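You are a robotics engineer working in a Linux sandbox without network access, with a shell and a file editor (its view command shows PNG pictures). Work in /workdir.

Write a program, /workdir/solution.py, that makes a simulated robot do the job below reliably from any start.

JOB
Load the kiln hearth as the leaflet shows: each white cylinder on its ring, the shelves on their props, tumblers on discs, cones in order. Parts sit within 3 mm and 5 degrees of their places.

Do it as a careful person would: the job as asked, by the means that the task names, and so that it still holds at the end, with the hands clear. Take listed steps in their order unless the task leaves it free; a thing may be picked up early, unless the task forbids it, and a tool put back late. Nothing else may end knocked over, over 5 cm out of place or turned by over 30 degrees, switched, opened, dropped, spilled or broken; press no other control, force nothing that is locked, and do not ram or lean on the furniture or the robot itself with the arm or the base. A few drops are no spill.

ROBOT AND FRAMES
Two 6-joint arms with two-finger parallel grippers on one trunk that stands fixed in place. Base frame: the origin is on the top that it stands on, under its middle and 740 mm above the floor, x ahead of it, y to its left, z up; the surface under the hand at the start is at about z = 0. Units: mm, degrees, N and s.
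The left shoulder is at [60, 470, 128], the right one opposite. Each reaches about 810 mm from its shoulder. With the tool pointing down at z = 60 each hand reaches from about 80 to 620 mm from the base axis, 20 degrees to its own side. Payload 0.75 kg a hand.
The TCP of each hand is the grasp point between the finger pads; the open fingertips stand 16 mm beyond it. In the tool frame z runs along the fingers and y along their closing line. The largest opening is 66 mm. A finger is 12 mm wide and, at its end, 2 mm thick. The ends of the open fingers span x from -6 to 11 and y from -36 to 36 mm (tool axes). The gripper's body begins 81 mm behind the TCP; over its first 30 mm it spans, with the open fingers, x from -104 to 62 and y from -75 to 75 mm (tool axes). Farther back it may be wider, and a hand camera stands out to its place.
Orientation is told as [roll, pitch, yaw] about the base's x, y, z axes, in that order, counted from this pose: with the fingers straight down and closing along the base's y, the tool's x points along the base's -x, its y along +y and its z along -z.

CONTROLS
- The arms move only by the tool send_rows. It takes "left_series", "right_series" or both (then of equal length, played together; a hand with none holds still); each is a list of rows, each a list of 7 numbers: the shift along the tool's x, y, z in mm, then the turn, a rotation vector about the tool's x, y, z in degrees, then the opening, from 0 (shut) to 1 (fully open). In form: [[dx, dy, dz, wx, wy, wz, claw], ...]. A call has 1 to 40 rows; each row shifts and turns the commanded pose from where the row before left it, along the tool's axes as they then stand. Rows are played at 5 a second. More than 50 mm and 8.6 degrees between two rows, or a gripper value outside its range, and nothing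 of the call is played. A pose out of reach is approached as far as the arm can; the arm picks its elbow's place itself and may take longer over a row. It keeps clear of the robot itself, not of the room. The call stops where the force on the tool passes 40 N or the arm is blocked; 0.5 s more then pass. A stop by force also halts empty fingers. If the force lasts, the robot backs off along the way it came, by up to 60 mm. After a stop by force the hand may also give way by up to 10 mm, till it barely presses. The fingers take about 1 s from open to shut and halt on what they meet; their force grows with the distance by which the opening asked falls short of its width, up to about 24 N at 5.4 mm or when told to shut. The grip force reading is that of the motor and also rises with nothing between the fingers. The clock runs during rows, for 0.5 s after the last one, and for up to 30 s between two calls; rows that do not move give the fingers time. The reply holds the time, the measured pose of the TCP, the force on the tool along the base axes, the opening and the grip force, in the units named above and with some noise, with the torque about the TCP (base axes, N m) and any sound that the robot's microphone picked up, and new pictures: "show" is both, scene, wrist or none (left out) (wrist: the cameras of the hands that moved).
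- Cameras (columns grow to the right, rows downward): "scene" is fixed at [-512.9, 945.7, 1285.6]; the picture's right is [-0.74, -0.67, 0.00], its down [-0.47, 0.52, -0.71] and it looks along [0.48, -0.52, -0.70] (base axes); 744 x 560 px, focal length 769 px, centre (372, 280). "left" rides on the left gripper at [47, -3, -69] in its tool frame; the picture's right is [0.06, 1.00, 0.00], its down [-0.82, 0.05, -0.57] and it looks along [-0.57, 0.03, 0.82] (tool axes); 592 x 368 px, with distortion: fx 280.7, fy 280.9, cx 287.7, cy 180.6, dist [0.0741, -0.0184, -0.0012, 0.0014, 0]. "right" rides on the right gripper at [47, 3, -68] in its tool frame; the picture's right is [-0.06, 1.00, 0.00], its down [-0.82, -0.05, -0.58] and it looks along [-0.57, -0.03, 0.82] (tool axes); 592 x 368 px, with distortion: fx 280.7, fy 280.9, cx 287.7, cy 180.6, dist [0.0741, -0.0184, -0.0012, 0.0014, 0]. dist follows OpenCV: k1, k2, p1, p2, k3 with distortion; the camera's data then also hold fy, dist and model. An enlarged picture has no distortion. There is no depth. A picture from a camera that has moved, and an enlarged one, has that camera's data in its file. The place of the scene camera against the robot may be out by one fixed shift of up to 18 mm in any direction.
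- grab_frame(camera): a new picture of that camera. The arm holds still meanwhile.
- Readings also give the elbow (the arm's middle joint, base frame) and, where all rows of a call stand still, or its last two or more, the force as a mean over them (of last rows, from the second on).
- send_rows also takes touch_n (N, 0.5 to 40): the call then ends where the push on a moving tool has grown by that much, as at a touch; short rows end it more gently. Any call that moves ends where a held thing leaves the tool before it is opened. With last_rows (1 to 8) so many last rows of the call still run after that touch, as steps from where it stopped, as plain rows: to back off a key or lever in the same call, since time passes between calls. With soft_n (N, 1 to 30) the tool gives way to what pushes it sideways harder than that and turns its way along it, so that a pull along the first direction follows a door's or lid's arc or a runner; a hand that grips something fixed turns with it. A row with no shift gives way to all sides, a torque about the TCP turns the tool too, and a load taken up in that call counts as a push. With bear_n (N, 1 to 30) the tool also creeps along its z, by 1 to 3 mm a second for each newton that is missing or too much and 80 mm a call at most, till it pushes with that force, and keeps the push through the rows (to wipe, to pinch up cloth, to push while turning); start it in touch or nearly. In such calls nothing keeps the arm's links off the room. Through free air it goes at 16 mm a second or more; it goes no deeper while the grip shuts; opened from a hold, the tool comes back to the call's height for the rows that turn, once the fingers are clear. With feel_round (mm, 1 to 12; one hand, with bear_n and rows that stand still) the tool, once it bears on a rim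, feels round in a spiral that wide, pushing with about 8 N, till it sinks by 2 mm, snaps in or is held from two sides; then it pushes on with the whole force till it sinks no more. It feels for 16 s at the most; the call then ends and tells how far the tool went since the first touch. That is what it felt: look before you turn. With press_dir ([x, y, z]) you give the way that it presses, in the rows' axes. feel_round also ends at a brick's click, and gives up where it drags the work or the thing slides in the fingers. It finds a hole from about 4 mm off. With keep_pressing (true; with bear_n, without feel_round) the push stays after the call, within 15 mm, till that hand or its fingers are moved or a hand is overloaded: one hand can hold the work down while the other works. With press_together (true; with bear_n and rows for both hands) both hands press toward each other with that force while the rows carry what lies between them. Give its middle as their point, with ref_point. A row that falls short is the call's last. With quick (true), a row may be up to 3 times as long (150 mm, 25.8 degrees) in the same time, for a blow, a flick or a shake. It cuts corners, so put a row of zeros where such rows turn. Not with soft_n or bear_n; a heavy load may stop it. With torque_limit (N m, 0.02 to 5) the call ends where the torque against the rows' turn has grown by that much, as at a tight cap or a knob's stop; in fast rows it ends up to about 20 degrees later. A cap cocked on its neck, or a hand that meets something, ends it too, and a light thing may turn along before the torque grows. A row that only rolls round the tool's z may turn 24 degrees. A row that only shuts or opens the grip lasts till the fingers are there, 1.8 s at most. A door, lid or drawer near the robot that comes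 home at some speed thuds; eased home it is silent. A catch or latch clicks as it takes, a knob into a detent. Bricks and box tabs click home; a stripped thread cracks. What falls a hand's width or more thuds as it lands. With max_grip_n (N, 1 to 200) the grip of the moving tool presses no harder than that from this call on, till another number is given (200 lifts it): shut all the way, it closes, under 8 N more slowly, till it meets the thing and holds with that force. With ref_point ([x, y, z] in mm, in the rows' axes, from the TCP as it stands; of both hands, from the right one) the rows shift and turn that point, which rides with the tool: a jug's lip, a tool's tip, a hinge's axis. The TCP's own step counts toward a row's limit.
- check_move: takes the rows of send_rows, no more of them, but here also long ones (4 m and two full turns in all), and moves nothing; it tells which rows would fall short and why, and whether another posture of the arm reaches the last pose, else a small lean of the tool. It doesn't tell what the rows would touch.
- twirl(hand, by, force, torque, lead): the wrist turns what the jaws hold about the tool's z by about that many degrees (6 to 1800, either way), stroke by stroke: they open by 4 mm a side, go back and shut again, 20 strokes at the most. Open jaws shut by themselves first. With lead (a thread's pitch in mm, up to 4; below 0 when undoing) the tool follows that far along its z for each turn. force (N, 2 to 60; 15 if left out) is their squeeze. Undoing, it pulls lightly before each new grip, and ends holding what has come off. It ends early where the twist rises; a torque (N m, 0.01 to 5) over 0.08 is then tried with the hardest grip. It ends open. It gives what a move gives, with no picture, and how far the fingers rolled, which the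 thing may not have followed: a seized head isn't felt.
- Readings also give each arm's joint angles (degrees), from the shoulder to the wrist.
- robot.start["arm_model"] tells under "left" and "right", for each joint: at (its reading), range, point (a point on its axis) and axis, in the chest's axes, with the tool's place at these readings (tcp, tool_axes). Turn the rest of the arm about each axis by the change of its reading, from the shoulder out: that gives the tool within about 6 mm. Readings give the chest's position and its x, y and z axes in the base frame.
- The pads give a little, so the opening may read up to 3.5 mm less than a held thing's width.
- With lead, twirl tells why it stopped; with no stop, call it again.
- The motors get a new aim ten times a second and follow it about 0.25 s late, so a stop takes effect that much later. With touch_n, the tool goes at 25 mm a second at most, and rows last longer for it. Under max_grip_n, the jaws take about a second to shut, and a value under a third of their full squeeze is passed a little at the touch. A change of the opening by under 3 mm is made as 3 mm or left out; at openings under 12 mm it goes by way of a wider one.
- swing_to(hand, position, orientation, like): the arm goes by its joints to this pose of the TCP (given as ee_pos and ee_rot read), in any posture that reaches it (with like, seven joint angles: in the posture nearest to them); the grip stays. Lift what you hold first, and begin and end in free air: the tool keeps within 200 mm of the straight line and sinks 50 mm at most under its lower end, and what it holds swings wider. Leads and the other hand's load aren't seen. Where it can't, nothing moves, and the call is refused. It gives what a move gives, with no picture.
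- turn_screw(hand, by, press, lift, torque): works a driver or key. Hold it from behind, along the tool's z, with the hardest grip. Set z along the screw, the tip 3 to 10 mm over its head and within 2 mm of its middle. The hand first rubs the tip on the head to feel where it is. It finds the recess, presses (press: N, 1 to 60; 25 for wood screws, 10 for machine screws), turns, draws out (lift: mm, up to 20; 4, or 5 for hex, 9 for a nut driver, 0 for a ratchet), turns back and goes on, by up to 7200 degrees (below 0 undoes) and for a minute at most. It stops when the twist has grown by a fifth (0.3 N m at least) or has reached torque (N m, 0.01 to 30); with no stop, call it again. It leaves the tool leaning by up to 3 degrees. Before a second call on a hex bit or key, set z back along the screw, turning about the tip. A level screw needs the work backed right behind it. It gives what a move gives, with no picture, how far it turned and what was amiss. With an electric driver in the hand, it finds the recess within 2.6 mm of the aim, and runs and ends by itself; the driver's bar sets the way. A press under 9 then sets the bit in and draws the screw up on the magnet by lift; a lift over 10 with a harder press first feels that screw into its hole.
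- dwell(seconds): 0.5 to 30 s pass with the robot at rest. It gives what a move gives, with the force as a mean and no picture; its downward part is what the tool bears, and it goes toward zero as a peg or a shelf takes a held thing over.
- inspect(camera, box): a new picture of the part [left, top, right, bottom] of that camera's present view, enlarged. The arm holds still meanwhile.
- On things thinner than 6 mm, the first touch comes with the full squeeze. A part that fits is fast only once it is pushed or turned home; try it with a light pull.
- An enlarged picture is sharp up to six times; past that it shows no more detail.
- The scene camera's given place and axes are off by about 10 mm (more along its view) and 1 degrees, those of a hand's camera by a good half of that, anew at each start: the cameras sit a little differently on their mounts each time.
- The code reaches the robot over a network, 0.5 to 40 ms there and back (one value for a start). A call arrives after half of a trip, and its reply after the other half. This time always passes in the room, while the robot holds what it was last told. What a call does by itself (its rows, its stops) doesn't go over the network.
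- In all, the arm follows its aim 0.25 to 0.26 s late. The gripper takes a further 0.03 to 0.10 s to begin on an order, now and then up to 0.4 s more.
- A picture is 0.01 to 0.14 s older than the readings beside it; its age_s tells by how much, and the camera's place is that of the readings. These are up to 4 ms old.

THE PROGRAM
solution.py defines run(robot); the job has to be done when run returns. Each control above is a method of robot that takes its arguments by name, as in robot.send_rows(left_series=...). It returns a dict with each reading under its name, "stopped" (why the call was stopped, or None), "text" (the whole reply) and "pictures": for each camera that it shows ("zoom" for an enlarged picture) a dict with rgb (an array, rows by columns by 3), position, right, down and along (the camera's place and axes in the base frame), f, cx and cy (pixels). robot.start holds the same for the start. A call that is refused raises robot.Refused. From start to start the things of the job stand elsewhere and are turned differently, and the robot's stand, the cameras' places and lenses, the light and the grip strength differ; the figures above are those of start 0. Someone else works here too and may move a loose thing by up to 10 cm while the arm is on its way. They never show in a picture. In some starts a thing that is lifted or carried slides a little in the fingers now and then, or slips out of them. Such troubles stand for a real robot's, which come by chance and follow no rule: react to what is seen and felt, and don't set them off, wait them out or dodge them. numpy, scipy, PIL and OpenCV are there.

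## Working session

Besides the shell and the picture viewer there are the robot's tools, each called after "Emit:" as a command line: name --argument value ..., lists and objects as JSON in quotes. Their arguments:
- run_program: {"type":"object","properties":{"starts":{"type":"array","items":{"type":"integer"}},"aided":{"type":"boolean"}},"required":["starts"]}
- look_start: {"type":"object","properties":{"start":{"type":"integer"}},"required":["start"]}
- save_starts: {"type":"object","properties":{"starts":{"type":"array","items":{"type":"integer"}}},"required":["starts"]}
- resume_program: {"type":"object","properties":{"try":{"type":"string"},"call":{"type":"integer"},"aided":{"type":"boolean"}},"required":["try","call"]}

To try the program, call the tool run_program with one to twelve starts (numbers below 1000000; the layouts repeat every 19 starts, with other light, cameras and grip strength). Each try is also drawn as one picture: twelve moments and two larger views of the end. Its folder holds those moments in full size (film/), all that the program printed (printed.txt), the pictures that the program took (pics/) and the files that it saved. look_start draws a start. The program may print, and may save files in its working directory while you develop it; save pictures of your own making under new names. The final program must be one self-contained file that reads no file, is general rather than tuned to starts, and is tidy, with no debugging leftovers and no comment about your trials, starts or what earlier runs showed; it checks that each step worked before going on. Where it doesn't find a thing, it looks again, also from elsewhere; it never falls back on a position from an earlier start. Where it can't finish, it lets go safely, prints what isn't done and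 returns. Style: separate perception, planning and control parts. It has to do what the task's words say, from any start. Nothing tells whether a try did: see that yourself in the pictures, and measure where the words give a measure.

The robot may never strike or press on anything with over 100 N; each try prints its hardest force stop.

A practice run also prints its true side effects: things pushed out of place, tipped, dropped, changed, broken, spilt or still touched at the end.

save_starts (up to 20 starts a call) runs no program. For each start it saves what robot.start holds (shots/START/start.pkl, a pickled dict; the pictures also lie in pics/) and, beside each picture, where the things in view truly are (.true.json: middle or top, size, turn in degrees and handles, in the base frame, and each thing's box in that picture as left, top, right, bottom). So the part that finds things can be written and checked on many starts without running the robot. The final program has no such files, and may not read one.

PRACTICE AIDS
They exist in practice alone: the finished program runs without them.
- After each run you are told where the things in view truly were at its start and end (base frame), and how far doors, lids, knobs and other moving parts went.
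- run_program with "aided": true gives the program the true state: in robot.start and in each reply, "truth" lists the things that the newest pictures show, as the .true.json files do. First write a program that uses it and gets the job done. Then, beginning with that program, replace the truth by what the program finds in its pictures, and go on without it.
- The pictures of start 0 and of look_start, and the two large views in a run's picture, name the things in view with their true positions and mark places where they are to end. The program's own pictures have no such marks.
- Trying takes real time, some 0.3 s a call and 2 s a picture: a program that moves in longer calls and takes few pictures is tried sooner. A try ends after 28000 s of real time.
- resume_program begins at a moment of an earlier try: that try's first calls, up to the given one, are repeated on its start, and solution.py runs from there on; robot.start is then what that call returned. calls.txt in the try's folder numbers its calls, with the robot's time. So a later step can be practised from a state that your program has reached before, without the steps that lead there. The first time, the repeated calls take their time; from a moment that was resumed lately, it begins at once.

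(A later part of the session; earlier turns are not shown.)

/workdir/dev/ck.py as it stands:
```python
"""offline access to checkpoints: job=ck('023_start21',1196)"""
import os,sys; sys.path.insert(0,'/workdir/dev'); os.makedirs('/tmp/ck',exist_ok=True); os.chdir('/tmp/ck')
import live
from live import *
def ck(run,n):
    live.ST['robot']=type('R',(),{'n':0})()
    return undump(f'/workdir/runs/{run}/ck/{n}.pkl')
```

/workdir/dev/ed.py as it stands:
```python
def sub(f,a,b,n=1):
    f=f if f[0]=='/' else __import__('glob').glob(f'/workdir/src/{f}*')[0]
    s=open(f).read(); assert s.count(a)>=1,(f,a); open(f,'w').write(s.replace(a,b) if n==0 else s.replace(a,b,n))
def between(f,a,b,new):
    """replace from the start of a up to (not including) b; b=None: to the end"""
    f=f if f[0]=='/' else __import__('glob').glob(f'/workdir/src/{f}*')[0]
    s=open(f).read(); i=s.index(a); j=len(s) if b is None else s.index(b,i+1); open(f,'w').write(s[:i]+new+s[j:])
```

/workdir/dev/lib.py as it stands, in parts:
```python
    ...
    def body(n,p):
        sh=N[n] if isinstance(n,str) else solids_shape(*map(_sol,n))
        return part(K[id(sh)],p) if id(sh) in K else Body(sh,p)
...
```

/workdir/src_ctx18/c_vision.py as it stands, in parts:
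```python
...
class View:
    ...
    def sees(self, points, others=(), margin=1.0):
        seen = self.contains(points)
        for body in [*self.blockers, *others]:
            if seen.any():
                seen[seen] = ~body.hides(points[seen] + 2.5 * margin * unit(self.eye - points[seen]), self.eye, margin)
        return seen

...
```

```bash
cd /workdir && cat src/d2_finder.py
```

```text
# ======================================================================================================
# Perception: finding the fixtures and the parts
# ======================================================================================================

WORKTOP = (np.array([340.0, 0.0]), 390.0, 760.0)   # the middle and the half sizes of the area to search
GRID = 3.0
WARM = unit([1.0, -1.0])   # how the light from the boards tints what lies in the shade
SEARCH_ORDER = [[SHELF, DISC, GREEN, BLUE, *CONES, TILE], [WIDE, MEDIUM, NARROW, PROP], [PLAQUE]]


def balance_colours(views):
    """Take the commonest colour on the table, in the views of one camera, as its neutral grey."""
    grid = level_grid(*WORKTOP, 12)
    tints = np.vstack([view.tints(grid[view.sees(grid)]) + view.neutral for view in views])
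    tints = tints[np.isfinite(tints[:, 0])]
    neutral = np.median(tints, 0)
    for width in (0.15, 0.08, 0.05, 0.05):
        neutral = np.average(tints, 0, np.exp(-(np.linalg.norm(tints - neutral, axis=1) / width) ** 4) + 1e-9)
    for view in views:
        view.neutral = neutral
    return neutral


def likeness(tints, kind):
    """How well colours match a kind's, from 0 to 1; the light may make it paler, and the shade warmer."""
    miss, spread = tints - kind.tint, 0.08 + kind.mottle
    miss = miss - np.clip(miss @ WARM, 0, 0.1 * kind.vivid)[:, None] * WARM
    paler = miss @ unit(kind.tint)
    square = (dot(miss, miss) - paler ** 2) / spread ** 2 + (paler / (spread + 0.25 * np.linalg.norm(kind.tint))) ** 2
    return np.nan_to_num(np.exp(-0.5 * square), nan=0.1 if kind.vivid else 0.7)


def colour_match(views, thing, others):
    """How well the pictures show the part's colour where it is supposed to be, and, if it is vivid, round about."""
    solid = thing.shape.solids[-1]
    points = transform(thing.pose, solid.centre + 0.7 * (solid.surface[::3] - solid.centre))
    within, round_about = [], []
    for view in views:
        within += list(likeness(view.tints(points[view.sees(points, others)]), thing.kind))
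        if thing.kind.vivid:
            halo = (points[::2, None] + polygon(12, 4) @ view.pose[:3, :2].T).reshape(-1, 3)
            halo = halo[view.contains(halo) & ~thing.hides(2 * halo - view.eye, view.eye, 3.0)]
            round_about += list(likeness(view.tints(halo), thing.kind))
    return np.mean(within or 0.0), np.mean(round_about or 0.0)


def by_worth(views, worth):
    """Views' indices, each with its worth and the best first, given what each is worth for some spots (columns).

    Another view of the same spots from the same eye is worth little.
    """
    eyes, worth = np.array([view.eye for view in views]), np.array(worth, float)
    while worth.any():
        best = worth.sum(1).argmax()
        yield best, worth[best].mean()
        worth[np.ix_(np.linalg.norm(eyes - eyes[best], axis=1) < 20, worth[best] > 0)] *= 0.3
        worth[best] = 0


def showing(views, body, others=(), most=8):
    """The views that show the body best."""
    points = transform(body.pose, body.shape.thinned(24).samples[:, :3])
    near = [view for view in views if view.contains(points).any()]
    worth = [view.sees(points, others) * (view.focal / np.linalg.norm(view.eye - body.position)) ** 0.5 for view in near]
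    return [near[index] for index, _ in itertools.islice(by_worth(near, worth), most)]


class Scan:
    """A shape's turns, tried at a patch of places in some views, and the evidence for each."""

    def __init__(self, shape, poses, places, step, views, coverage=1.0):
        middle = places.mean(0)
        self.shape, self.step, self.views, self.weights = shape, step, views, (coverage + 0.7) ** -0.8
        self.poses, self.offsets = shifted(poses, middle), places - middle
        self.ratings = np.zeros((len(poses), len(places)), np.float32)


def run_scans(views, scans):
    for view in views:
        for scan in scans:
            if view in scan.views:
                scan.ratings += scan.weights * rate_poses(view, scan.shape, scan.poses, scan.offsets, scan.step)


def patches(places, size):
    """The places' indices, grouped by their level and by squares of the size."""
    keys = np.floor(places / [size, size, 1]) @ [1, 1e3, 1e6]
    return [np.flatnonzero(keys == key) for key in np.unique(keys)]


def best_poses(scans, count, apart):
    """The best rated poses of the scans that lie apart from each other."""
    if not scans:
        return []
    ratings = np.concatenate([scan.ratings.max(0) for scan in scans])
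    positions = np.vstack([scan.poses[scan.ratings.argmax(0), :3, 3] + scan.offsets for scan in scans])
    starts, poses = np.cumsum([0, *(len(scan.offsets) for scan in scans)]), []
    for _, column in best_ratings(ratings[None], positions, count, apart):
        index = np.searchsorted(starts, column, "right") - 1
        row = scans[index].ratings[:, column - starts[index]].argmax()
        poses.append(make_pose(scans[index].poses[row, :3, :3], positions[column]))
    return poses


def find_fixtures(views, wanted, hearth):
    """The level poses of large things, each given as its shape and the middle of the area where it may be."""
    poses = np.array([flat_pose(0, 0, 0, yaw) for yaw in np.arange(-12, 13, 3)])
    scans = []
    for shape, middle in wanted:
        grid, thin = level_grid(middle, 140, 220, 8.0), shape.thinned(180)
        near = showing(views, Body(shape, flat_pose(*middle)), most=24)
        scans.append([Scan(thin, poses, grid[patch], 8.0, near) for patch in patches(grid, 150)])
    run_scans(views, sum(scans, []))
    found = []
    for (shape, _), own in zip(wanted, scans):
        trials = [Body(shape, pose) for pose in best_poses(own, 4, 14)]
        fits = [register(showing(views, body, most=20), [body], body.position, (15, 15, 1, 0.2, 0.2, 3), 9, [hearth],
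                         play=0.7) for body in trials]
        fit, body = max(zip(fits, trials), key=lambda pair: pair[0].merit)
        pose = fit.shift @ body.pose
        found.append((Body(shape, flat_pose(*pose[:2, 3], 0, yaw_of(pose))), fit))
    return found


def resting_places(grid, supports):
    """The points of a level grid, raised to the top of what lies there; both levels near an edge."""
    places, covered = [], np.zeros(len(grid), bool)
    tops = [(transform(body.pose, solid.corners)[:, 2].max(), body, solid) for body in supports
            for solid in body.shape.solids if np.ptp(solid.corners, axis=0)[:2].min() > 28]
    for top, body, solid in sorted(tops, key=lambda entry: -entry[0]):
        inside = transform(inverse(body.pose), grid)
        inside[:, 2] = solid.centre[2]
        planes = solid.planes[np.abs(solid.planes[:, 2]) < 0.5]
        depth = (inside @ planes[:, :3].T + planes[:, 3]).max(1)
        places.append(grid[~covered & (depth < 5)] + Z * round(top))
        covered |= depth < -5
    return np.vstack([*places, grid[~covered]])


def busy(views, places):
    """Which places have unexplained edges near them in most views, unlike the bare table."""
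    votes, seen = np.zeros(len(places)), np.zeros(len(places))
    for view in views:
        inside = np.flatnonzero(view.contains(places))
        if len(inside):
            pixels, depth = view.project(places[inside])
            edged = ((view.tensor[::2, ::2, 0] + view.tensor[::2, ::2, 2] * 1.0) * TENSOR_UNIT > FAINT_EDGE ** 2)
            free = cv2.distanceTransform(~edged | view.blanked[::2, ::2], cv2.DIST_L2, 3)
            columns, rows = (pixels / 2).astype(int).T
            votes[inside] += 2 * free[rows, columns] * depth / view.focal < 30
            seen[inside] += 1
    return votes > 0.6 * seen


def shows_colour(views, sights, kind, points):
    """At which points a kind's colour shows in a good share of the views that have a sight of them."""
    votes, seen = np.zeros(len(points)), np.zeros(len(points))
    for view, sight in zip(views, sights):
        inside = np.flatnonzero(sight & view.contains(points))
        votes[inside] += likeness(view.tints(points[inside]), kind) > 0.2
        seen[inside] += 1
    return votes > 0.3 * seen


def rest_scans(views, kind, down, places, sights):
    """Scans for a kind lying with one direction down, at those places where its colour shows."""
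    rest = kind.resting(down, 0, 0, 0, 0)
    extent = np.ptp(transform(rest, kind.shape.corners), axis=0)
    step = 2 * GRID if np.sort(extent)[1] > 40 else GRID
    stride = min(20, np.degrees(3 * step / extent[:2].max()))
    poses = np.array([kind.resting(down, 0, 0, 0, yaw) for yaw in kind.yaws(down, stride)])
    keep = np.all(np.round(places[:, :2] / GRID) % round(step / GRID) == 0, axis=1)
    places, sights = places[keep], sights[:, keep]
    if kind is SHELF and down is kind.rests[0]:
        racked = places[:, 2] == BOARD_TOP
        places, sights = places[racked] + Z * (SLAT_TOP - BOARD_TOP), sights[:, racked]
    likely = shows_colour(views, sights, kind, places + rest[:3, 3])
    places, sights, thin = places[likely], sights[:, likely], kind.shape.thinned(100)
    scans = []
    for patch in patches(places, 100):
        if kind is SHELF:
            near = showing(views, Body(thin, shifted(rest, places[patch].mean(0))))
            scans.append(Scan(thin, poses, places[patch], step, near))
            continue
        shares = {index: share for index, share in by_worth(views, sights[:, patch]) if share > 0.15}
        chosen = list(shares)[:np.searchsorted(np.cumsum(list(shares.values())), 4.5) + 1]
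        scans.append(Scan(thin, poses, places[patch], step, [views[index] for index in chosen],
                          sights[chosen][:, patch].sum(0)))
    return scans


def resting_heights(kind, ground, places):
    """How high a part's centre of mass lies over places (columns) in its tumbles (rows); NaN where it would topple."""
    slack, heights = 0.3 * kind.grain, np.zeros((len(kind.tumbles), len(places)), np.float32)
    narrow, wide = ground.widened(-slack), ground.widened(1.5 * slack)
    origins = ground.indices(places)[:, None] - ground.indices(300 * X)
    for row, points in zip(heights, kind.undersides):
        cells = origins + ground.indices(points + 300 * X)
        row[:] = (narrow.take(cells, mode="clip") - points[:, 2]).max(1)
        touching = row[:, None] + points[:, 2] - wide.take(cells, mode="clip") < 0.7 * kind.grain
        row[~(touching @ (points[:, :2] @ polygon(1, 8).T > -slack)).all(1)] = np.nan
    return heights


def tumbled_poses(views, kind, grid, others):
    """For places of a grid, the best rated pose in which a kind can rest anyhow on other bodies; the best first."""
    ground, step, levels = HeightMap(others), GRID * round(0.65 * kind.grain / GRID), np.arange(4, 220, 8)
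    grid = grid[np.all(np.round(grid[:, :2]) % step == 0, axis=1)]
    grid = grid[busy(views, grid + np.outer(ground.height(grid) + 10, Z))]
    above = levels - ground.height(grid)[:, None]
    likely = (above > -4) & (above < kind.shape.bounds[1])
    points = (grid[:, None] + np.outer(levels, Z))[likely]
    likely[likely] = shows_colour(views, (view.open_to(points, ()) for view in views), kind, points)
    grid, likely, thin = grid[likely.any(1)], likely[likely.any(1)], kind.shape.thinned(60)
    poses, best = np.zeros((len(grid), 4, 4)), np.zeros(len(grid))
    for patch in patches(grid, 170):
        heights, middle = resting_heights(kind, ground, grid[patch]), grid[patch].mean(0)
        heights[~likely[patch, np.nan_to_num(heights // 8).astype(int).clip(0, len(levels) - 1)]] = np.nan
        ratings = np.zeros_like(heights)
        for view in showing(views, Body(thin, make_pose(position=middle + 30 * Z)), most=10):
            ratings += rate_poses(view, thin, shifted(kind.tumbles, middle), grid[patch] - middle, step, heights)
        rows, best[patch] = ratings.argmax(0), ratings.max(0)
        poses[patch] = shifted(kind.tumbles[rows], grid[patch] + np.outer(heights[rows, np.arange(len(rows))], Z))
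    return poses[np.argsort(-best)[:(best > 0).sum()]]


@dataclass
class Candidate:
    part: Part
    fit: Fit
    likeness: float   # of the colour within its outline
    blending: float   # the same round about it: high among the folds of a cloth of its colour

    @property
    def colour(self):
        return self.likeness - self.blending

    @property
    def credible(self):
        return self.fit.support > 0.45 and self.colour > 0.35 and self.fit.evidence > 25

    @property
    def plain(self):
        return self.credible and self.fit.support > 0.66


def examine(views, thing, others, reach=6.0, play=0.6):
    """Fit a part to the views: as it would lie on a level, or leaning if that fits clearly better."""
    views = showing(views, thing, others)

    def fit_from(start, sink, lean):
        return register(views, [thing], thing.position, (8, 8, sink, lean, lean, 12), reach, others, start, play)

    fit = fit_from(np.eye(4), 1.5, 0.8)
    if fit.support > 0.17 and (thing.kind is not SHELF or abs(thing.pose[2, 2]) < 0.9999):
        leaning = fit_from(fit.shift, 5, 10)
        if leaning.merit > fit.merit + 0.05 * fit.evidence:
            level = motion(twist_between(np.eye(4), leaning.shift, thing.position) * [1, 1, 0, 0, 0, 1], thing.position)
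            fit = max(fit, fit_from(level, 1.5, 0.8), key=lambda f: f.merit)
            fit = leaning if leaning.merit > fit.merit + 0.05 * fit.evidence else fit
    found = part(thing.kind, fit.shift @ thing.pose)
    return Candidate(found, fit, *colour_match(views, found, others))


def examine_with_twins(views, thing, others):
    first = examine(views, thing, others)
    rivals = [examine(views, twin, others, reach) for twin in twins(first.part, others) for reach in (3.0, 6.0)
              if first.fit.support > 0.35]
    return max([first, *rivals], key=lambda candidate: candidate.fit.merit)


def overlap(a, b, depth=4.0):
    """Whether two bodies reach into each other, or a part has sunk into a fixture."""
    if not isinstance(b, Part):
        return b.distance(a.position[None])[0] < -2 or b.distance(a.corners).min() < -8
    if np.linalg.norm(a.position - b.position) > a.shape.bounds[1] + b.shape.bounds[1] + 20:
        return False
    if {a.kind, b.kind} - {*CONES} == {PLAQUE} and abs(a.position[2] - b.position[2]) > 22:   # a cone in its socket
        return False
    inner = [np.vstack([transform(body.pose, s.centre + (s.surface - s.centre) * share)
                        for s in body.shape.solids for share in (1.0, 0.5, 0.0)]) for body in (a, b)]
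    thin = min(np.ptp(s.corners, axis=0).min() for body in (a, b) for s in body.shape.solids)
    return min(a.distance(inner[1]).min(), b.distance(inner[0]).min()) < -min(depth, 0.4 * thin)


def blends_in(views, thing, others):
    within, round_about = colour_match(showing(views, thing, others), thing, others)
    return round_about > max(0.2, 0.45 * within)


def ranked_candidates(views, kind, scans, count, others):
    """Examine a kind's best rated poses till so many are plainly there or the tries are used up."""
    candidates = []
    for pose in best_poses(scans, 100, 12):
        plain = [candidate.part for candidate in candidates if candidate.plain]
        if len(plain) >= count or len(candidates) >= 2 * count + 3:
            break
        guess, known = part(kind, pose), [*others, *plain]
        if not any(overlap(guess, body, 9.0) for body in plain) and not blends_in(views, guess, known):
            candidates.append(examine_with_twins(views, guess, known))
    return candidates


def tumbled_candidates(views, kind, grid, count, others):
    """Fit a kind roughly from many different ways of leaning or lying on other bodies, and examine the best."""
    def distinct(bodies, most):
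        chosen = []
        for body in bodies:
            gaps = (np.linalg.norm(body.corners[:, None] - other.corners, axis=2).min(1).max() for other in chosen)
            if len(chosen) < most and all(gap > 1.5 * kind.grain for gap in gaps):
                chosen.append(body)
        return chosen

    def best_fitted(poses, most):
        for guess in distinct([Body(thin, pose) for pose in poses], 80):
            fit = register(showing(views, guess), [guess], guess.position, (8, 8, 8, 10, 10, 12), 0.8 * kind.grain,
                           others, play=0.8)
            merits[part(kind, fit.shift @ guess.pose)] = fit.merit
        return distinct(sorted(merits, key=merits.get, reverse=True), most)

    merits, thin, extent = {}, kind.shape.thinned(80), np.ptp(kind.shape.corners, axis=0)
    steps = np.arange(1.55 * kind.grain, 0.5 * extent.max(), 1.55 * kind.grain)
    lengthwise = np.eye(3)[extent.argmax()]   # long edges fit nearly as well anywhere along themselves
    slides = [make_pose(position=step * lengthwise) for step in (*steps, *-steps)]
    leaders = best_fitted(tumbled_poses(views, kind, grid, others)[:1500], count + 4)
    leaders = best_fitted([guess.pose @ slide for guess in leaders for slide in slides], count + 4)
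    return [examine_with_twins(views, guess, others) for guess in leaders]


def best_explanation(views, candidates, missing, others):
    """The credible candidates that explain the most without reaching into each other."""
    chosen = []
    for candidate in sorted(candidates, key=lambda c: -c.fit.merit * c.colour):
        kind, known = candidate.part.kind, [*others, *(c.part for c in chosen)]
        if candidate.fit.support > 0.3 and sum(c.part.kind is kind for c in chosen) < missing[kind]:
            if not any(overlap(candidate.part, body) for body in [GROUND, *known]):
                if not candidate.plain:
                    candidate = examine(views, candidate.part, known, 3.0)
                if candidate.credible:
                    chosen.append(candidate)
    return chosen


def find_parts(views, missing, hints, grid, supports, others):
    """Look for the missing parts (a count for each kind) among the other bodies: as hinted, and over a grid of places.

    What is plainly seen in its usual way of lying is accepted first, which narrows the search for the rest.
    """
    def at_rest(kinds, rank):
        free = clear_of([candidate.part for candidate in found], places + 4 * Z, 3)
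        scans = {kind: rest_scans(views, kind, down, places[free], sights[:, free])
                 for kind in kinds for down in (kind.rests + kind.leans)[rank:rank + 1]}
        run_scans(views, sum(scans.values(), []))
        return [c for kind in scans for c in ranked_candidates(views, kind, scans[kind], lacking[kind], known)]

    def tumbled(kinds):
        return [c for kind in kinds for c in tumbled_candidates(views, kind, grid, lacking[kind], known)]

    blank_edges(views, others, (), 2.5)
    places = resting_places(grid, supports)
    places = places[clear_of([body for body in others if body not in supports], places + 4 * Z, 0)]
    places = places[busy(views, places + 10 * Z)]
    tall = [body for body in others if body.shape is LEAFLET]
    sights = np.array([view.open_to(places + 20 * Z, tall) for view in views])
    found, doubtful, lacking, known = [], [examine(views, hint, others) for hint in hints], dict(missing), list(others)
    ranks = max(len(kind.rests + kind.leans) for kind in missing)
    for rank, group in itertools.product(range(ranks + 1), SEARCH_ORDER):
        kinds = [kind for kind in group if lacking.get(kind)]
        if kinds:
            fresh = at_rest(kinds, rank) if rank < ranks else tumbled(kinds)
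            chosen = best_explanation(views, doubtful + fresh, lacking, known)
            doubtful = [candidate for candidate in chosen if not candidate.plain]
            for candidate in chosen:
                if candidate.plain:
                    blank_edges(views, [candidate.part], known, 2.5)
                    found.append(candidate)
                    known.append(candidate.part)
                    lacking[candidate.part.kind] -= 1
    return found + doubtful


def find_clutter(views, known, table):
    """Bodies for whatever else lies on the table: the space that is coloured, not grey, in every view of it."""
    step, levels = 10.0, (12, 28, 44, 60, 76)
    grid = level_grid(*WORKTOP, step)
    grid = grid[table.distance(grid - 20 * Z) < -9]
    points = np.vstack([grid + Z * level for level in levels])
    points = points[clear_of(known, points, 10)]
    votes, seen = np.zeros(len(points)), np.zeros(len(points))
    for view in views:
        explained = np.zeros(view.size[::-1], np.uint8)
        for corners in (transform(body.pose, solid.corners) for body in known for solid in body.shape.solids):
            pixels, depth = view.project(corners)
            if depth.min() > 10:
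                cv2.fillConvexPoly(explained, cv2.convexHull(pixels.astype(np.int32)), 1)
        explained = cv2.dilate(explained, np.ones((9, 9), np.uint8))
        inside = np.flatnonzero(view.open_to(points, ()))
        pixels = view.project(points[inside])[0]
        on_table = table.distance(view.on_level(pixels, -20)) < 0
        coloured = np.linalg.norm(np.nan_to_num(view.tints(points[inside])), axis=1) > 0.3
        counts = ~explained[tuple(pixels.astype(int).T[::-1])].astype(bool) & (on_table | ~coloured)
        votes[inside] += coloured & counts
        seen[inside] += counts
    points = points[(votes >= 2) & (votes > 0.85 * seen)]
    if len(points) < 2:
        return []
    groups = fcluster(linkage(points), 1.7 * step, "distance")
    cell = block((-step, -step, -16), (step, step, 12)).corners
    heaps = [points[groups == group] for group in np.unique(groups)]
    return [Body(solids_shape(Solid((heap[:, None] + cell).reshape(-1, 3))), np.eye(4))
            for heap in heaps if len(heap) >= 12 and heap[:, 2].min() <= levels[1]]
```

```bash
cd /workdir/dev && python - <<'EOF'
from ed import *
sub('d2', '''    worth = [view.sees(points, others) * (view.focal / np.linalg.norm(view.eye - body.position)) ** 0.5 for view in near]
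''', '''    worth = [view.sees(points, others) * np.sqrt(view.focal / np.linalg.norm(view.eye - body.position))
             for view in near]
''')
EOF
cd .. && python dev/build.py; cat dev/reg.py; cat dev/v3.py; cat dev/fmv.py; ls runs/062_start385/fm
```

```text
3455 lines
long lines 0
"""finder regression: reg.py tag part/parts ; wipes the loose parts of whole-table dumps and looks for them again"""
from fmv import *
import json
tag=sys.argv[1]; k,n=map(int,sys.argv[2].split('/'))
L=[l.split() for l in open('/workdir/dev/reg.txt')][k::n]
for (p,) in L:
    D=load(p); w=D['world']; V=D['views']; old=list(w.loose); w.parts=[t for t in w.parts if t not in old]; w.forgotten=[]
    t=time.process_time()
    found=find_parts(V,w.missing,[],D['grid'],w.supports,w.bodies(*w.clutter))
    miss=[f'{o.kind.name}{o.position.round()}' for o in old if not any(c.part.kind is o.kind and np.linalg.norm(c.part.position-o.position)<6 for c in found)]
    extra=[f'{c.part.kind.name}{c.part.position.round()}{c.fit.support:.2f}' for c in found if not any(c.part.kind is o.kind and np.linalg.norm(c.part.position-o.position)<6 for o in old)]
    print(p.split('runs/')[1],f'{time.process_time()-t:.0f}s need {sum(w.missing.values())} found {len(found)} plain {sum(c.plain for c in found)} minsup {min([c.fit.support for c in found]+[1]):.2f} MISS',*miss,'EXTRA',*extra,file=open(f'/workdir/dev/reg_{tag}.out','a'),flush=True)
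from fmv import *
D=load('/workdir/runs/056_start395/fm/208_find.pkl'); w=D['world']; V=D['views']; known=w.bodies(*w.clutter)
print([k.name for k in w.missing],[ (b.position.round(),np.ptp(b.corners,axis=0).round()) for b in w.clutter])
th=part(SHELF,flat_pose(369.7,327.2,22,0.3))
c=examine(V,th,known); print(c.part.position,c.fit.support,c.fit.evidence,c.likeness,c.blending)
for v in showing(V,th,known,12):
    f=register([v],[th],th.position,(3,3,1,.3,.3,1),4,known,play=.6); print(v.eye.round(),round(v.focal),f'{f.support:.2f}/{f.expected:.0f}',twist_between(np.eye(4),f.shift,th.position)[:3])
save(crops(V,th.position,150,[th],known,size=400))
places=resting_places(D['grid'],w.supports); places=places[clear_of([b for b in known if b not in w.supports],places+4*Z,0)]
near=lambda P: (np.linalg.norm(P[:,:2]-th.position[:2],axis=1)<6).sum()
print(near(places)); blank_edges(V,known,(),2.5); places=places[busy(V,places+10*Z)]; print(near(places))
sights=np.array([v.open_to(places+20*Z,[b for b in known if b.shape is LEAFLET]) for v in V])
sc=rest_scans(V,SHELF,SHELF.rests[0],places,sights); print(sum(near(s.offsets+s.poses[0,:3,3]) for s in sc))
run_scans(V,sc)
for p in best_poses(sc,10,12): print(p[:3,3],yaw_of(p))
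"""view crops of a find dump: fmv.py path x y z half"""
from ck import *
def load(p):
    live.ST['robot']=type('R',(),{'n':0})()
    D=undump(p); D['views']=[unpack_view(v) for v in D['views']]
    a,b=D['grid']; D['grid']=level_grid((a[:2]+b[:2])/2,*np.abs(b-a)[:2]/2+.01,GRID); return D
def crops(V,P,half,bodies=(),others=(),n=8,size=330):
    out=[]
    V=[v for v in V if v.contains(P[None],10)[0]]
    V=sorted(V,key=lambda v:-(v.sees(P[None]+[[0,0,0]])[0]+.2)*v.focal/np.linalg.norm(v.eye-P))[:n]
    for v in V:
        u,d=v.project(P); r=half*v.focal/d; k=size/(2*r)
        im=draw(v,list(bodies),others,k=k)
        c=(u+.5)*k; im=cv2.getRectSubPix(im,(size,size),(float(c[0]),float(c[1]))); out.append(im)
    return out
def save(out,cols=4,name='m'):
    while len(out)%cols: out.append(np.zeros_like(out[0]))
    cv2.imwrite(f'/workdir/pics/{name}.png',np.vstack([np.hstack(out[i:i+cols]) for i in range(0,len(out),cols)]))
if __name__=='__main__':
    D=load(sys.argv[1]); save(crops(D['views'],np.array([*map(float,sys.argv[2:5])]),float(sys.argv[5])))
1144_find.pkl
121_find.pkl
1235_find.pkl
1306_find.pkl
1376_find.pkl
1412_find.pkl
1503_find.pkl
1995_find.pkl
2086_find.pkl
2121_find.pkl
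212_find.pkl
303_find.pkl
387_find.pkl
458_find.pkl
549_find.pkl
```

```bash
cd /workdir && cat src/g2_survey.py src/h_job.py | cut -c1-170
```

```text
# ======================================================================================================
# Control: moving the cameras to calibrate them and to find the things
# ======================================================================================================

SURVEY_ROUNDS = [[(200, 480), (200, 250), (350, 340), (500, 250), (520, 480)],
                 [(330, 600), (90, 330), (130, 100), (370, 60), (350, 350), (620, 330), (620, 600)],
                 [(180, 560), (60, 220), (240, 150), (260, 400), (440, 200), (450, 450), (650, 450)]]


class Surveyor:
    def __init__(self, cell):
        self.cell, self.world = cell, cell.world
        self.random, self.searches = np.random.default_rng(0), 0

    def sight_from_scene(self):
        """Find the hearth with the scene camera; while the arms hide it, they are parked in other ways."""
        cell = self.cell
        for rank in range(len(PARKS)):
            for arm in cell.arms:
                cell.park(arm, rank=rank)
            pose, support = find_hearth(cell.scene)
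            hearth = Body(HEARTH, pose)
            log("coarse hearth", pose[:3, 3], yaw_of(pose), support)  # dev
            sighting = support > 0.3 and sight_hearth(cell.scene.view(hearth.corners, 1.3), hearth)
            if sighting:
                return flat_pose(*pose[:2, 3], 0, yaw_of(pose)), sighting
        raise Trouble("the hearth was not found")

    def sight_from_arm(self, arm, sightings):
        """Look at the hearth from many postures, and refine the arms' models with each look."""
        cell, hearth, seen = self.cell, self.world.hearth, sightings[arm]
        for count in (10, 6, 6):
            target = hearth.position + Z * HEARTH_TOP
            for posture in calibration_postures(arm.model, target, arm.joints, cell.obstacles(arm), count, self.random):
                with contextlib.suppress(Trouble):
                    cell.go(arm, posture)
                sighting = sight_hearth(cell.cameras[arm].view(hearth.corners, 1.1 if len(seen) > 2 else 1.7), hearth)
                if sighting:
                    sighting.joints = arm.joints
                    seen.append(sighting)
                    models, hearth.pose = calibrate([a.model for a in sightings], list(sightings.values()), hearth.pose)
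                    for each, model in zip(sightings, models):
                        each.model = model
            log(arm.hand, "sightings", len(seen), np.array([np.linalg.norm(twist_between(arm.model.camera(s.joints), hearth.pose @ s.camera, hearth.position)[:3]) for s i
            if len(seen) >= 8:
                return cell.park(arm)
        raise Trouble(f"the {arm.hand} hand's camera does not see the hearth")

    def calibrate(self):
        """Calibrate the arms and the cameras on the hearth; anew if the hearth was moved meanwhile."""
        cell = self.cell
        for arm in cell.arms:
            arm.anchor()
        pose, sighting = self.sight_from_scene()
        for _ in range(3):
            self.world.hearth, before = Body(HEARTH, pose), sighting
            sightings = {arm: [] for arm in cell.arms}
            with contextlib.suppress(Trouble):
                for arm in cell.arms:
                    self.sight_from_arm(arm, sightings)
            pose, sighting = self.sight_from_scene()
            moved = twist_between(inverse(before.camera), inverse(sighting.camera))
            log("hearth in scene moved", moved)  # dev
            stayed = np.linalg.norm(moved[:2]) < 2 and np.linalg.norm(moved[3:]) < 1
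            if stayed and min(map(len, sightings.values())) >= 8:
                cell.scene.pose = place_scene_camera(cell.scene, sighting, self.world.hearth)
                return
        raise Trouble("the cameras could not be calibrated")

    def look_from_above(self, arm, target, distance, shuffle, slants=(10, 25, 35)):
        """Views of a spot from a near posture; or, with some shuffle (degrees), from one that is less near."""
        cell = self.cell
        postures = viewpoints(arm.model, target, (distance,), slants)
        ways = travel(arm.joints, postures) + self.random.uniform(0, shuffle, len(postures))
        postures = postures[np.argsort(ways)[:80]]
        postures = postures[arm_clearance(arm.model, postures, WIDEST, cell.obstacles(arm)) >= 40]
        cell.make_way(arm)
        for posture in postures[:20:7]:
            with contextlib.suppress(Trouble):
                arm.asked_opening = WIDEST
                cell.go(arm, posture)
                return cell.cameras[arm].tiles(2)
        return []

    def scene_views(self, centres, half):
        """Views of squares round some centres; of those that a parked arm hides, also with that arm swung aside."""
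        cell = self.cell
        squares = [np.vstack([level_grid(centre, half, half, half / 4) + z * Z for z in (0, 70)]) for centre in centres]
        views = [cell.scene.view(square, 1.0) for square in squares]
        for arm in cell.arms:
            unseen = [square[hidden(arm.model, arm.joints, square, cell.scene.pose[:3, 3])] for square in squares]
            again = [square for square, points in zip(squares, unseen) if len(points) > 0.2 * len(square)]
            if again:
                cell.park(arm, [np.vstack(unseen)])
                views += [cell.scene.view(square, 1.0) for square in again]
                cell.park(arm)
        return views

    def survey_views(self, spots, shuffle):
        """For each camera, views of the whole worktop."""
        cell, views = self.cell, {}
        for arm in cell.arms:
            targets = at_height(np.multiply(spots, [1, arm.side]), 20)
            views[cell.cameras[arm]] = [view for target in targets
                                        for view in self.look_from_above(arm, target, 380, shuffle)]
            cell.park(arm)
        views[cell.scene] = self.scene_views(itertools.product((140, 370, 600), np.arange(-2, 3) * 250), 120)
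        return views

    def find_missing(self, views, grid):
        """Add the missing parts that the views show to the world; unsure ones within the grid are looked for anew."""
        world = self.world
        for thing in world.unsure:
            if np.abs(grid - thing.position)[:, :2].max(1).min() < GRID:
                world.forget(thing)
        known = world.bodies(*world.clutter)
        dump_search('find', views, world, grid=grid[[0, -1]])  # dev
        found = find_parts(views, world.missing, world.hints, grid, world.supports, known) if world.missing else []
        for c in found: log(f"  found {c.part.kind.name} {c.part.position} tilt {angle_between(c.part.pose[:3, 2], Z):.0f} sup {c.fit.support:.2f} col {c.colour:.2f}")  #
        for candidate in found:
            world.add(replace(candidate.part, pose=seated(candidate.part), sure=candidate.plain))

    def survey(self):
        """Find the table, the fixtures, the parts and whatever else lies about."""
        world, by_camera = self.world, self.survey_views(SURVEY_ROUNDS[0], 0)
        for camera, views in by_camera.items():
            camera.neutral = balance_colours(views)
        views = sum(by_camera.values(), [])
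        offsets = [(BOARDS[1], 280 * Y), (BOARDS[-1], -280 * Y), (LEAFLET, 160 * X), (TABLETOP, -20 * X)]
        wanted = [(shape, world.hearth.position + offset) for shape, offset in offsets]
        found = find_fixtures(views, wanted, world.hearth)
        log("fixtures", *[f"{b.position[:2]} {yaw_of(b.pose):.1f} {f.support:.2f};" for b, f in found], "hearth", world.hearth.position)  # dev
        *world.boards, leaflet, world.table = [body for body, _ in found]
        world.fixtures = [leaflet]
        self.find_missing(views, level_grid(*WORKTOP, GRID))
        world.clutter = find_clutter(views, world.bodies(), world.table)
        world.fixtures.append(Body(WALLS, world.table.pose))
        self.search_everywhere(bool(world.unsure))

    def search(self, near):
        """Look for the missing parts round a spot, from two sides; and everywhere, if they aren't plainly there."""
        cell, world = self.cell, self.world
        arm = min(cell.arms, key=lambda each: np.linalg.norm(each.tool[:3, 3] - near))
        target = near * [1, 1, 0] + 30 * Z
        views = [view for shuffle in (0, 150) for view in self.look_from_above(arm, target, 340, shuffle)]
        cell.park(arm)
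        views += self.scene_views(rectangle(160, 160, *near[:2]), 90)
        others = world.unsure
        self.find_missing(views, level_grid(near[:2], 170, 170, GRID))
        self.search_everywhere(len(world.unsure) > len(others))

    def search_everywhere(self, in_doubt=False):
        """If in doubt, or while parts are missing, look over the whole worktop again, each time from elsewhere."""
        world, unsure = self.world, self.world.unsure
        for needed in (in_doubt, False):
            if needed or world.missing:
                self.searches += 1
                spots, shuffle = SURVEY_ROUNDS[self.searches % len(SURVEY_ROUNDS)], 60 * (self.searches // 2)
                self.find_missing(sum(self.survey_views(spots, shuffle).values(), []), level_grid(*WORKTOP, GRID))
        for thing in unsure:
            if thing.kind in world.missing and not any(overlap(thing, other) for other in world.parts):
                world.add(thing)

    def views_of_load(self, shuffle):
        """Slanting views from both hands, lined up with the load and then, more truly, with its footing alone."""
        world, views = self.world, []
        middle = np.mean([body.position for body in world.load], axis=0)
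        for arm in self.cell.arms:
            own = self.look_from_above(arm, middle, 300, shuffle, (40, 50))
            for bodies, spread, reach in ((world.load, 3.0, 5.0), (world.footing, 1.5, 1.8)):
                line_up(own, bodies, middle, np.repeat([spread, spread / 3], 3), reach, world.bodies(*bodies))
            views += own
            self.cell.park(arm)
        return views

    def follow_hearth(self):
        """Find the hearth anew; its load has gone along with it."""
        world, cell = self.world, self.cell
        for arm in cell.arms:
            cell.park(arm)
        pose, _ = find_hearth(cell.scene)
        shift = flat_pose(*pose[:2, 3], 0, yaw_of(pose)) @ inverse(world.hearth.pose)
        views, pivot = [cell.scene.view(transform(shift, world.hearth.corners), 1.6)], world.hearth.position
        fits = [register(views, world.load, pivot, (150, 150, 0.1, 0.02, 0.02, 30), reach, start=start)
                for start, reach in ((shift, 4.0), (np.eye(4), 4.0), (np.eye(4), 20.0))]
        shift = max(fits, key=lambda fit: fit.merit).shift
        for body in world.load:
            body.pose = shift @ body.pose

    def review(self, limits):
        """Look the load over. A part that two looks show to be gone or beyond its limit no longer counts as loaded."""
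        world, faults = self.world, dict(self.world.loaded)
        for shuffle in (0, 120):
            if faults:
                views = self.views_of_load(shuffle)
                snap("review", views, world.load)  # dev
                errors = {slot: measure_loaded(views, world, slot) for slot in PLAN if slot in faults}
                faults = {slot: error for slot, error in errors.items() if error > limits[slot]}
        for slot, error in faults.items():
            log("FAULT", slot.name, f"{error:.2f}")  # dev
            (world.unload if error < np.inf else world.forget)(world.loaded[slot])
        if np.inf in faults.values():
            self.search(world.hearth.position)


# ======================================================================================================
# The job
# ======================================================================================================

class Job:
    """Loads the leaflet's places in their order, and checks each."""

    MOST_STEPS = 18   # for any one place

    def __init__(self, robot):
        self.cell = Cell(robot)
        self.world = self.cell.world
        self.surveyor = Surveyor(self.cell)
        self.planner = Planner(self.world, self.cell.arms)
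        self.steps, self.placings = Counter(), Counter()
        self.uncovered = False

    @property
    def open_slots(self):
        return [slot for slot in PLAN if slot not in self.world.loaded]

    def prepare(self):
        self.surveyor.calibrate()
        self.surveyor.survey()

    def choose(self, slot):
        """The next transfer for a slot. While there is none, the parts for it are looked at anew; in the end, None."""
        world = self.world
        for _ in range(3):
            if not any(thing.kind is slot.kind for thing in world.loose):
                self.surveyor.search_everywhere()
            transfer = self.planner.next_transfer(slot)
            while not transfer and world.trim_clutter(slot.kind):
                transfer = self.planner.next_transfer(slot)
            transfer = transfer or self.planner.next_push(slot)
            if transfer:
                return transfer
            log("NOTE no transfer")  # dev
            for thing in [thing for thing in world.loose if thing.kind is slot.kind or thing in world.strays]:
                if thing in world.parts:
                    world.forget(thing)
                    self.surveyor.search(thing.position)
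        return None

    def uncover(self, slot):
        """Take the shelves off again, once, to look under them for a slot's part."""
        def shelves():
            return [thing for thing in self.world.loaded.values() if thing.kind is SHELF]

        if self.uncovered or not shelves():
            raise Trouble(f"no {slot.kind.name} was found that the hands can take")
        self.uncovered = True
        for _ in range(self.MOST_STEPS):
            if shelves() and (transfer := self.planner.removal(shelves()[0])):
                self.carry_out(transfer, slot)
        self.surveyor.search(self.world.hearth.position)

    def dig_out(self, slot):
        """Unload what shuts in a slot's part, till that can be pushed free and laid on a free spot."""
        planner, spot = self.planner, self.world.hearth.position
        for _ in range(self.MOST_STEPS):
            things = [thing for thing in self.world.loose if thing.kind is slot.kind]
            if not things:
                return
            thing = min(things, key=lambda each: np.linalg.norm(each.position - spot))
            transfer = planner.removal(thing) or planner.push(thing) or planner.unloading(thing)
            if not transfer:
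                raise Trouble(f"the hands can't take the {slot.kind.name} where it lies")
            if self.carry_out(transfer, slot) and transfer.thing is thing:
                return
            spot = thing.position

    def limit(self, slot):
        """The share of the tolerance that a part may use: the more often it was placed, the more."""
        return min(0.58 + 0.08 * self.placings[slot], 0.93)

    def review(self):
        """Look the load over; a part that others hold in place is only taken up again if it is beyond the tolerance."""
        free = [slot for slot, thing in self.world.loaded.items()
                if not slot.depth and self.planner.topmost(thing) is thing]
        self.surveyor.review({slot: self.limit(slot) + 0.06 if slot in free else 1.0 for slot in PLAN})

    def advance(self, slot):
        """Count a part that is seen at a slot as loaded, or else make one transfer towards that."""
        self.steps[slot] += 1
        if self.steps[slot] > self.MOST_STEPS:
            raise Trouble(f"the {slot.name} could not be brought to its place")
        for thing in self.world.loose:
            if thing.kind is slot.kind and self.world.error(slot, thing) < self.limit(slot):
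                return self.world.count_loaded(slot, thing)
        checkpoint(self)  # dev
        transfer = self.choose(slot)
        if transfer:
            return self.carry_out(transfer, slot)
        return self.uncover(slot) if slot.kind in self.world.missing else self.dig_out(slot)

    def carry_out(self, transfer, slot):
        """Make a transfer; returns whether it worked. If not, take stock, and look the load over if it was near."""
        log(f"{slot.name}: {transfer.thing.kind.name} at {transfer.thing.position} by {transfer.arm.hand} tilt {angle_between(transfer.tool[:3, 2], -Z):.0f} skew {transfe
        self.world.unload(transfer.thing)
        handler = Handler(self.cell, transfer, slot, self.placings[slot] > 0)
        try:
            handler.run()
            self.placings[slot] += transfer.final
            if transfer.final: log(f"RESULT {slot.name} {3 * self.world.error(slot, transfer.thing):.1f} mm {misplacement(transfer.thing, self.world.target(slot))[1]:.1f}
        except Trouble as trouble:
            self.take_stock(transfer, trouble)
            if np.linalg.norm((handler.mishap - self.world.hearth.position)[:2]) < 220 + transfer.thing.shape.bounds[1]:
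                self.review()
        return handler.mishap is None

    def take_stock(self, transfer, trouble):
        """After a transfer has failed, find what has moved and note what to shun."""
        if isinstance(trouble, Shifted):
            self.surveyor.follow_hearth()
        else:
            self.planner.failures.append((transfer, 0.4 if isinstance(trouble, Lost) else 1.0))
        if isinstance(trouble, Lost):
            log("LOST", trouble)  # dev
            self.surveyor.search(trouble.near)

    def work(self):
        """Load everything; each layer is looked over before the next covers it, and all of them at the end."""
        for cover in (SHELF, DISC, YELLOW, None):
            stage = list(itertools.takewhile(lambda slot: slot.kind is not cover, PLAN))
            while self.open_slots and self.open_slots[0] in stage:
                self.advance(self.open_slots[0])
                if not self.open_slots or self.open_slots[0] not in stage:
                    self.review()

    def withdraw(self):
        for arm in self.cell.arms:
            self.cell.park(arm)


def run(robot):
    job = Job(robot)
    try:
        job.prepare()
        job.work()
    except (Trouble, robot.Refused) as trouble:
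        print(f"Stopped: {trouble}.")
    job.withdraw()
    names = [slot.name for slot in job.open_slots]
    print(f"Not loaded: {', '.join(names)}." if names else "The hearth is loaded as the leaflet shows.")
```

```bash
cd /workdir && grep -n "found\|fixtures" runs/062_start385/log.txt | head -60 | cut -c1-170; python dev/fmv.py /workdir/runs/062_start385/fm/121_find.pkl 411 -207 39 70
```

```text
6:[121] fixtures [358.01 323.61] -0.2 0.50; [ 356.76 -265.6 ] -0.1 0.63; [515.39  28.29] -0.3 0.72; [331.76  29.55] -0.2 0.59; hearth [352.12  25.57   0.  ]
7:[121]   found shelf [369.95 324.15  22.12] tilt 0 sup 0.74 col 0.70
8:[121]   found shelf [460.29 323.68  21.93] tilt 1 sup 0.78 col 0.71
9:[121]   found tile [ 460.81 -176.07   43.92] tilt 0 sup 0.79 col 0.93
10:[121]   found green tumbler [ 563.51 -251.51   26.49] tilt 0 sup 0.82 col 0.87
11:[121]   found blue tumbler [ 378.63 -262.67   35.2 ] tilt 0 sup 0.84 col 0.79
12:[121]   found disc [ 284.89 -216.3    12.41] tilt 1 sup 0.81 col 0.87
13:[121]   found pink cone [ 454.69 -283.9    40.05] tilt 0 sup 0.67 col 0.68
14:[121]   found disc [ 438.97 -352.54   12.44] tilt 2 sup 0.73 col 0.92
15:[121]   found prop [197.34 535.79  36.9 ] tilt 0 sup 0.85 col 0.96
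16:[121]   found wide cylinder [ 386.91 -154.65   33.27] tilt 0 sup 0.89 col 0.92
17:[121]   found prop [270.23 419.28  45.96] tilt 0 sup 0.79 col 0.96
18:[121]   found prop [295.67 224.41  46.23] tilt 0 sup 0.69 col 0.94
19:[121]   found medium cylinder [ 635.45 -260.64   26.99] tilt 0 sup 0.94 col 0.95
20:[121]   found plaque [  92.8  -194.33    6.75] tilt 1 sup 0.69 col 0.98
21:[121]   found purple cone [ 157.42 -364.46    2.72] tilt 93 sup 0.70 col 0.82
22:[121]   found narrow cylinder [ 159.27 -167.55   17.26] tilt 90 sup 0.82 col 0.83
23:[121]   found prop [166.   242.8   13.07] tilt 90 sup 0.77 col 0.95
24:[303]   found yellow cone [ 400.25 -193.87   55.54] tilt 36 sup 0.48 col 0.74
86:[387]   found yellow cone [ 444.66 -274.53   23.82] tilt 24 sup 0.57 col 0.40
550:[1376]   found disc [ 322.23 -270.03   12.42] tilt 1 sup 0.84 col 0.84
551:[1376]   found yellow cone [ 408.69 -205.19   39.15] tilt 1 sup 0.76 col 0.90
592:[1503]   found disc [ 370.13 -108.29   26.17] tilt 81 sup 0.81 col 0.81
976:[1995]   found purple cone [ 128.38 -341.57    3.14] tilt 93 sup 0.65 col 0.82
977:[2086]   found purple cone [ 127.94 -341.17    3.45] tilt 93 sup 0.74 col 0.84
995:[2121]   found purple cone [ 103.27 -328.46    3.33] tilt 93 sup 0.74 col 0.82
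```

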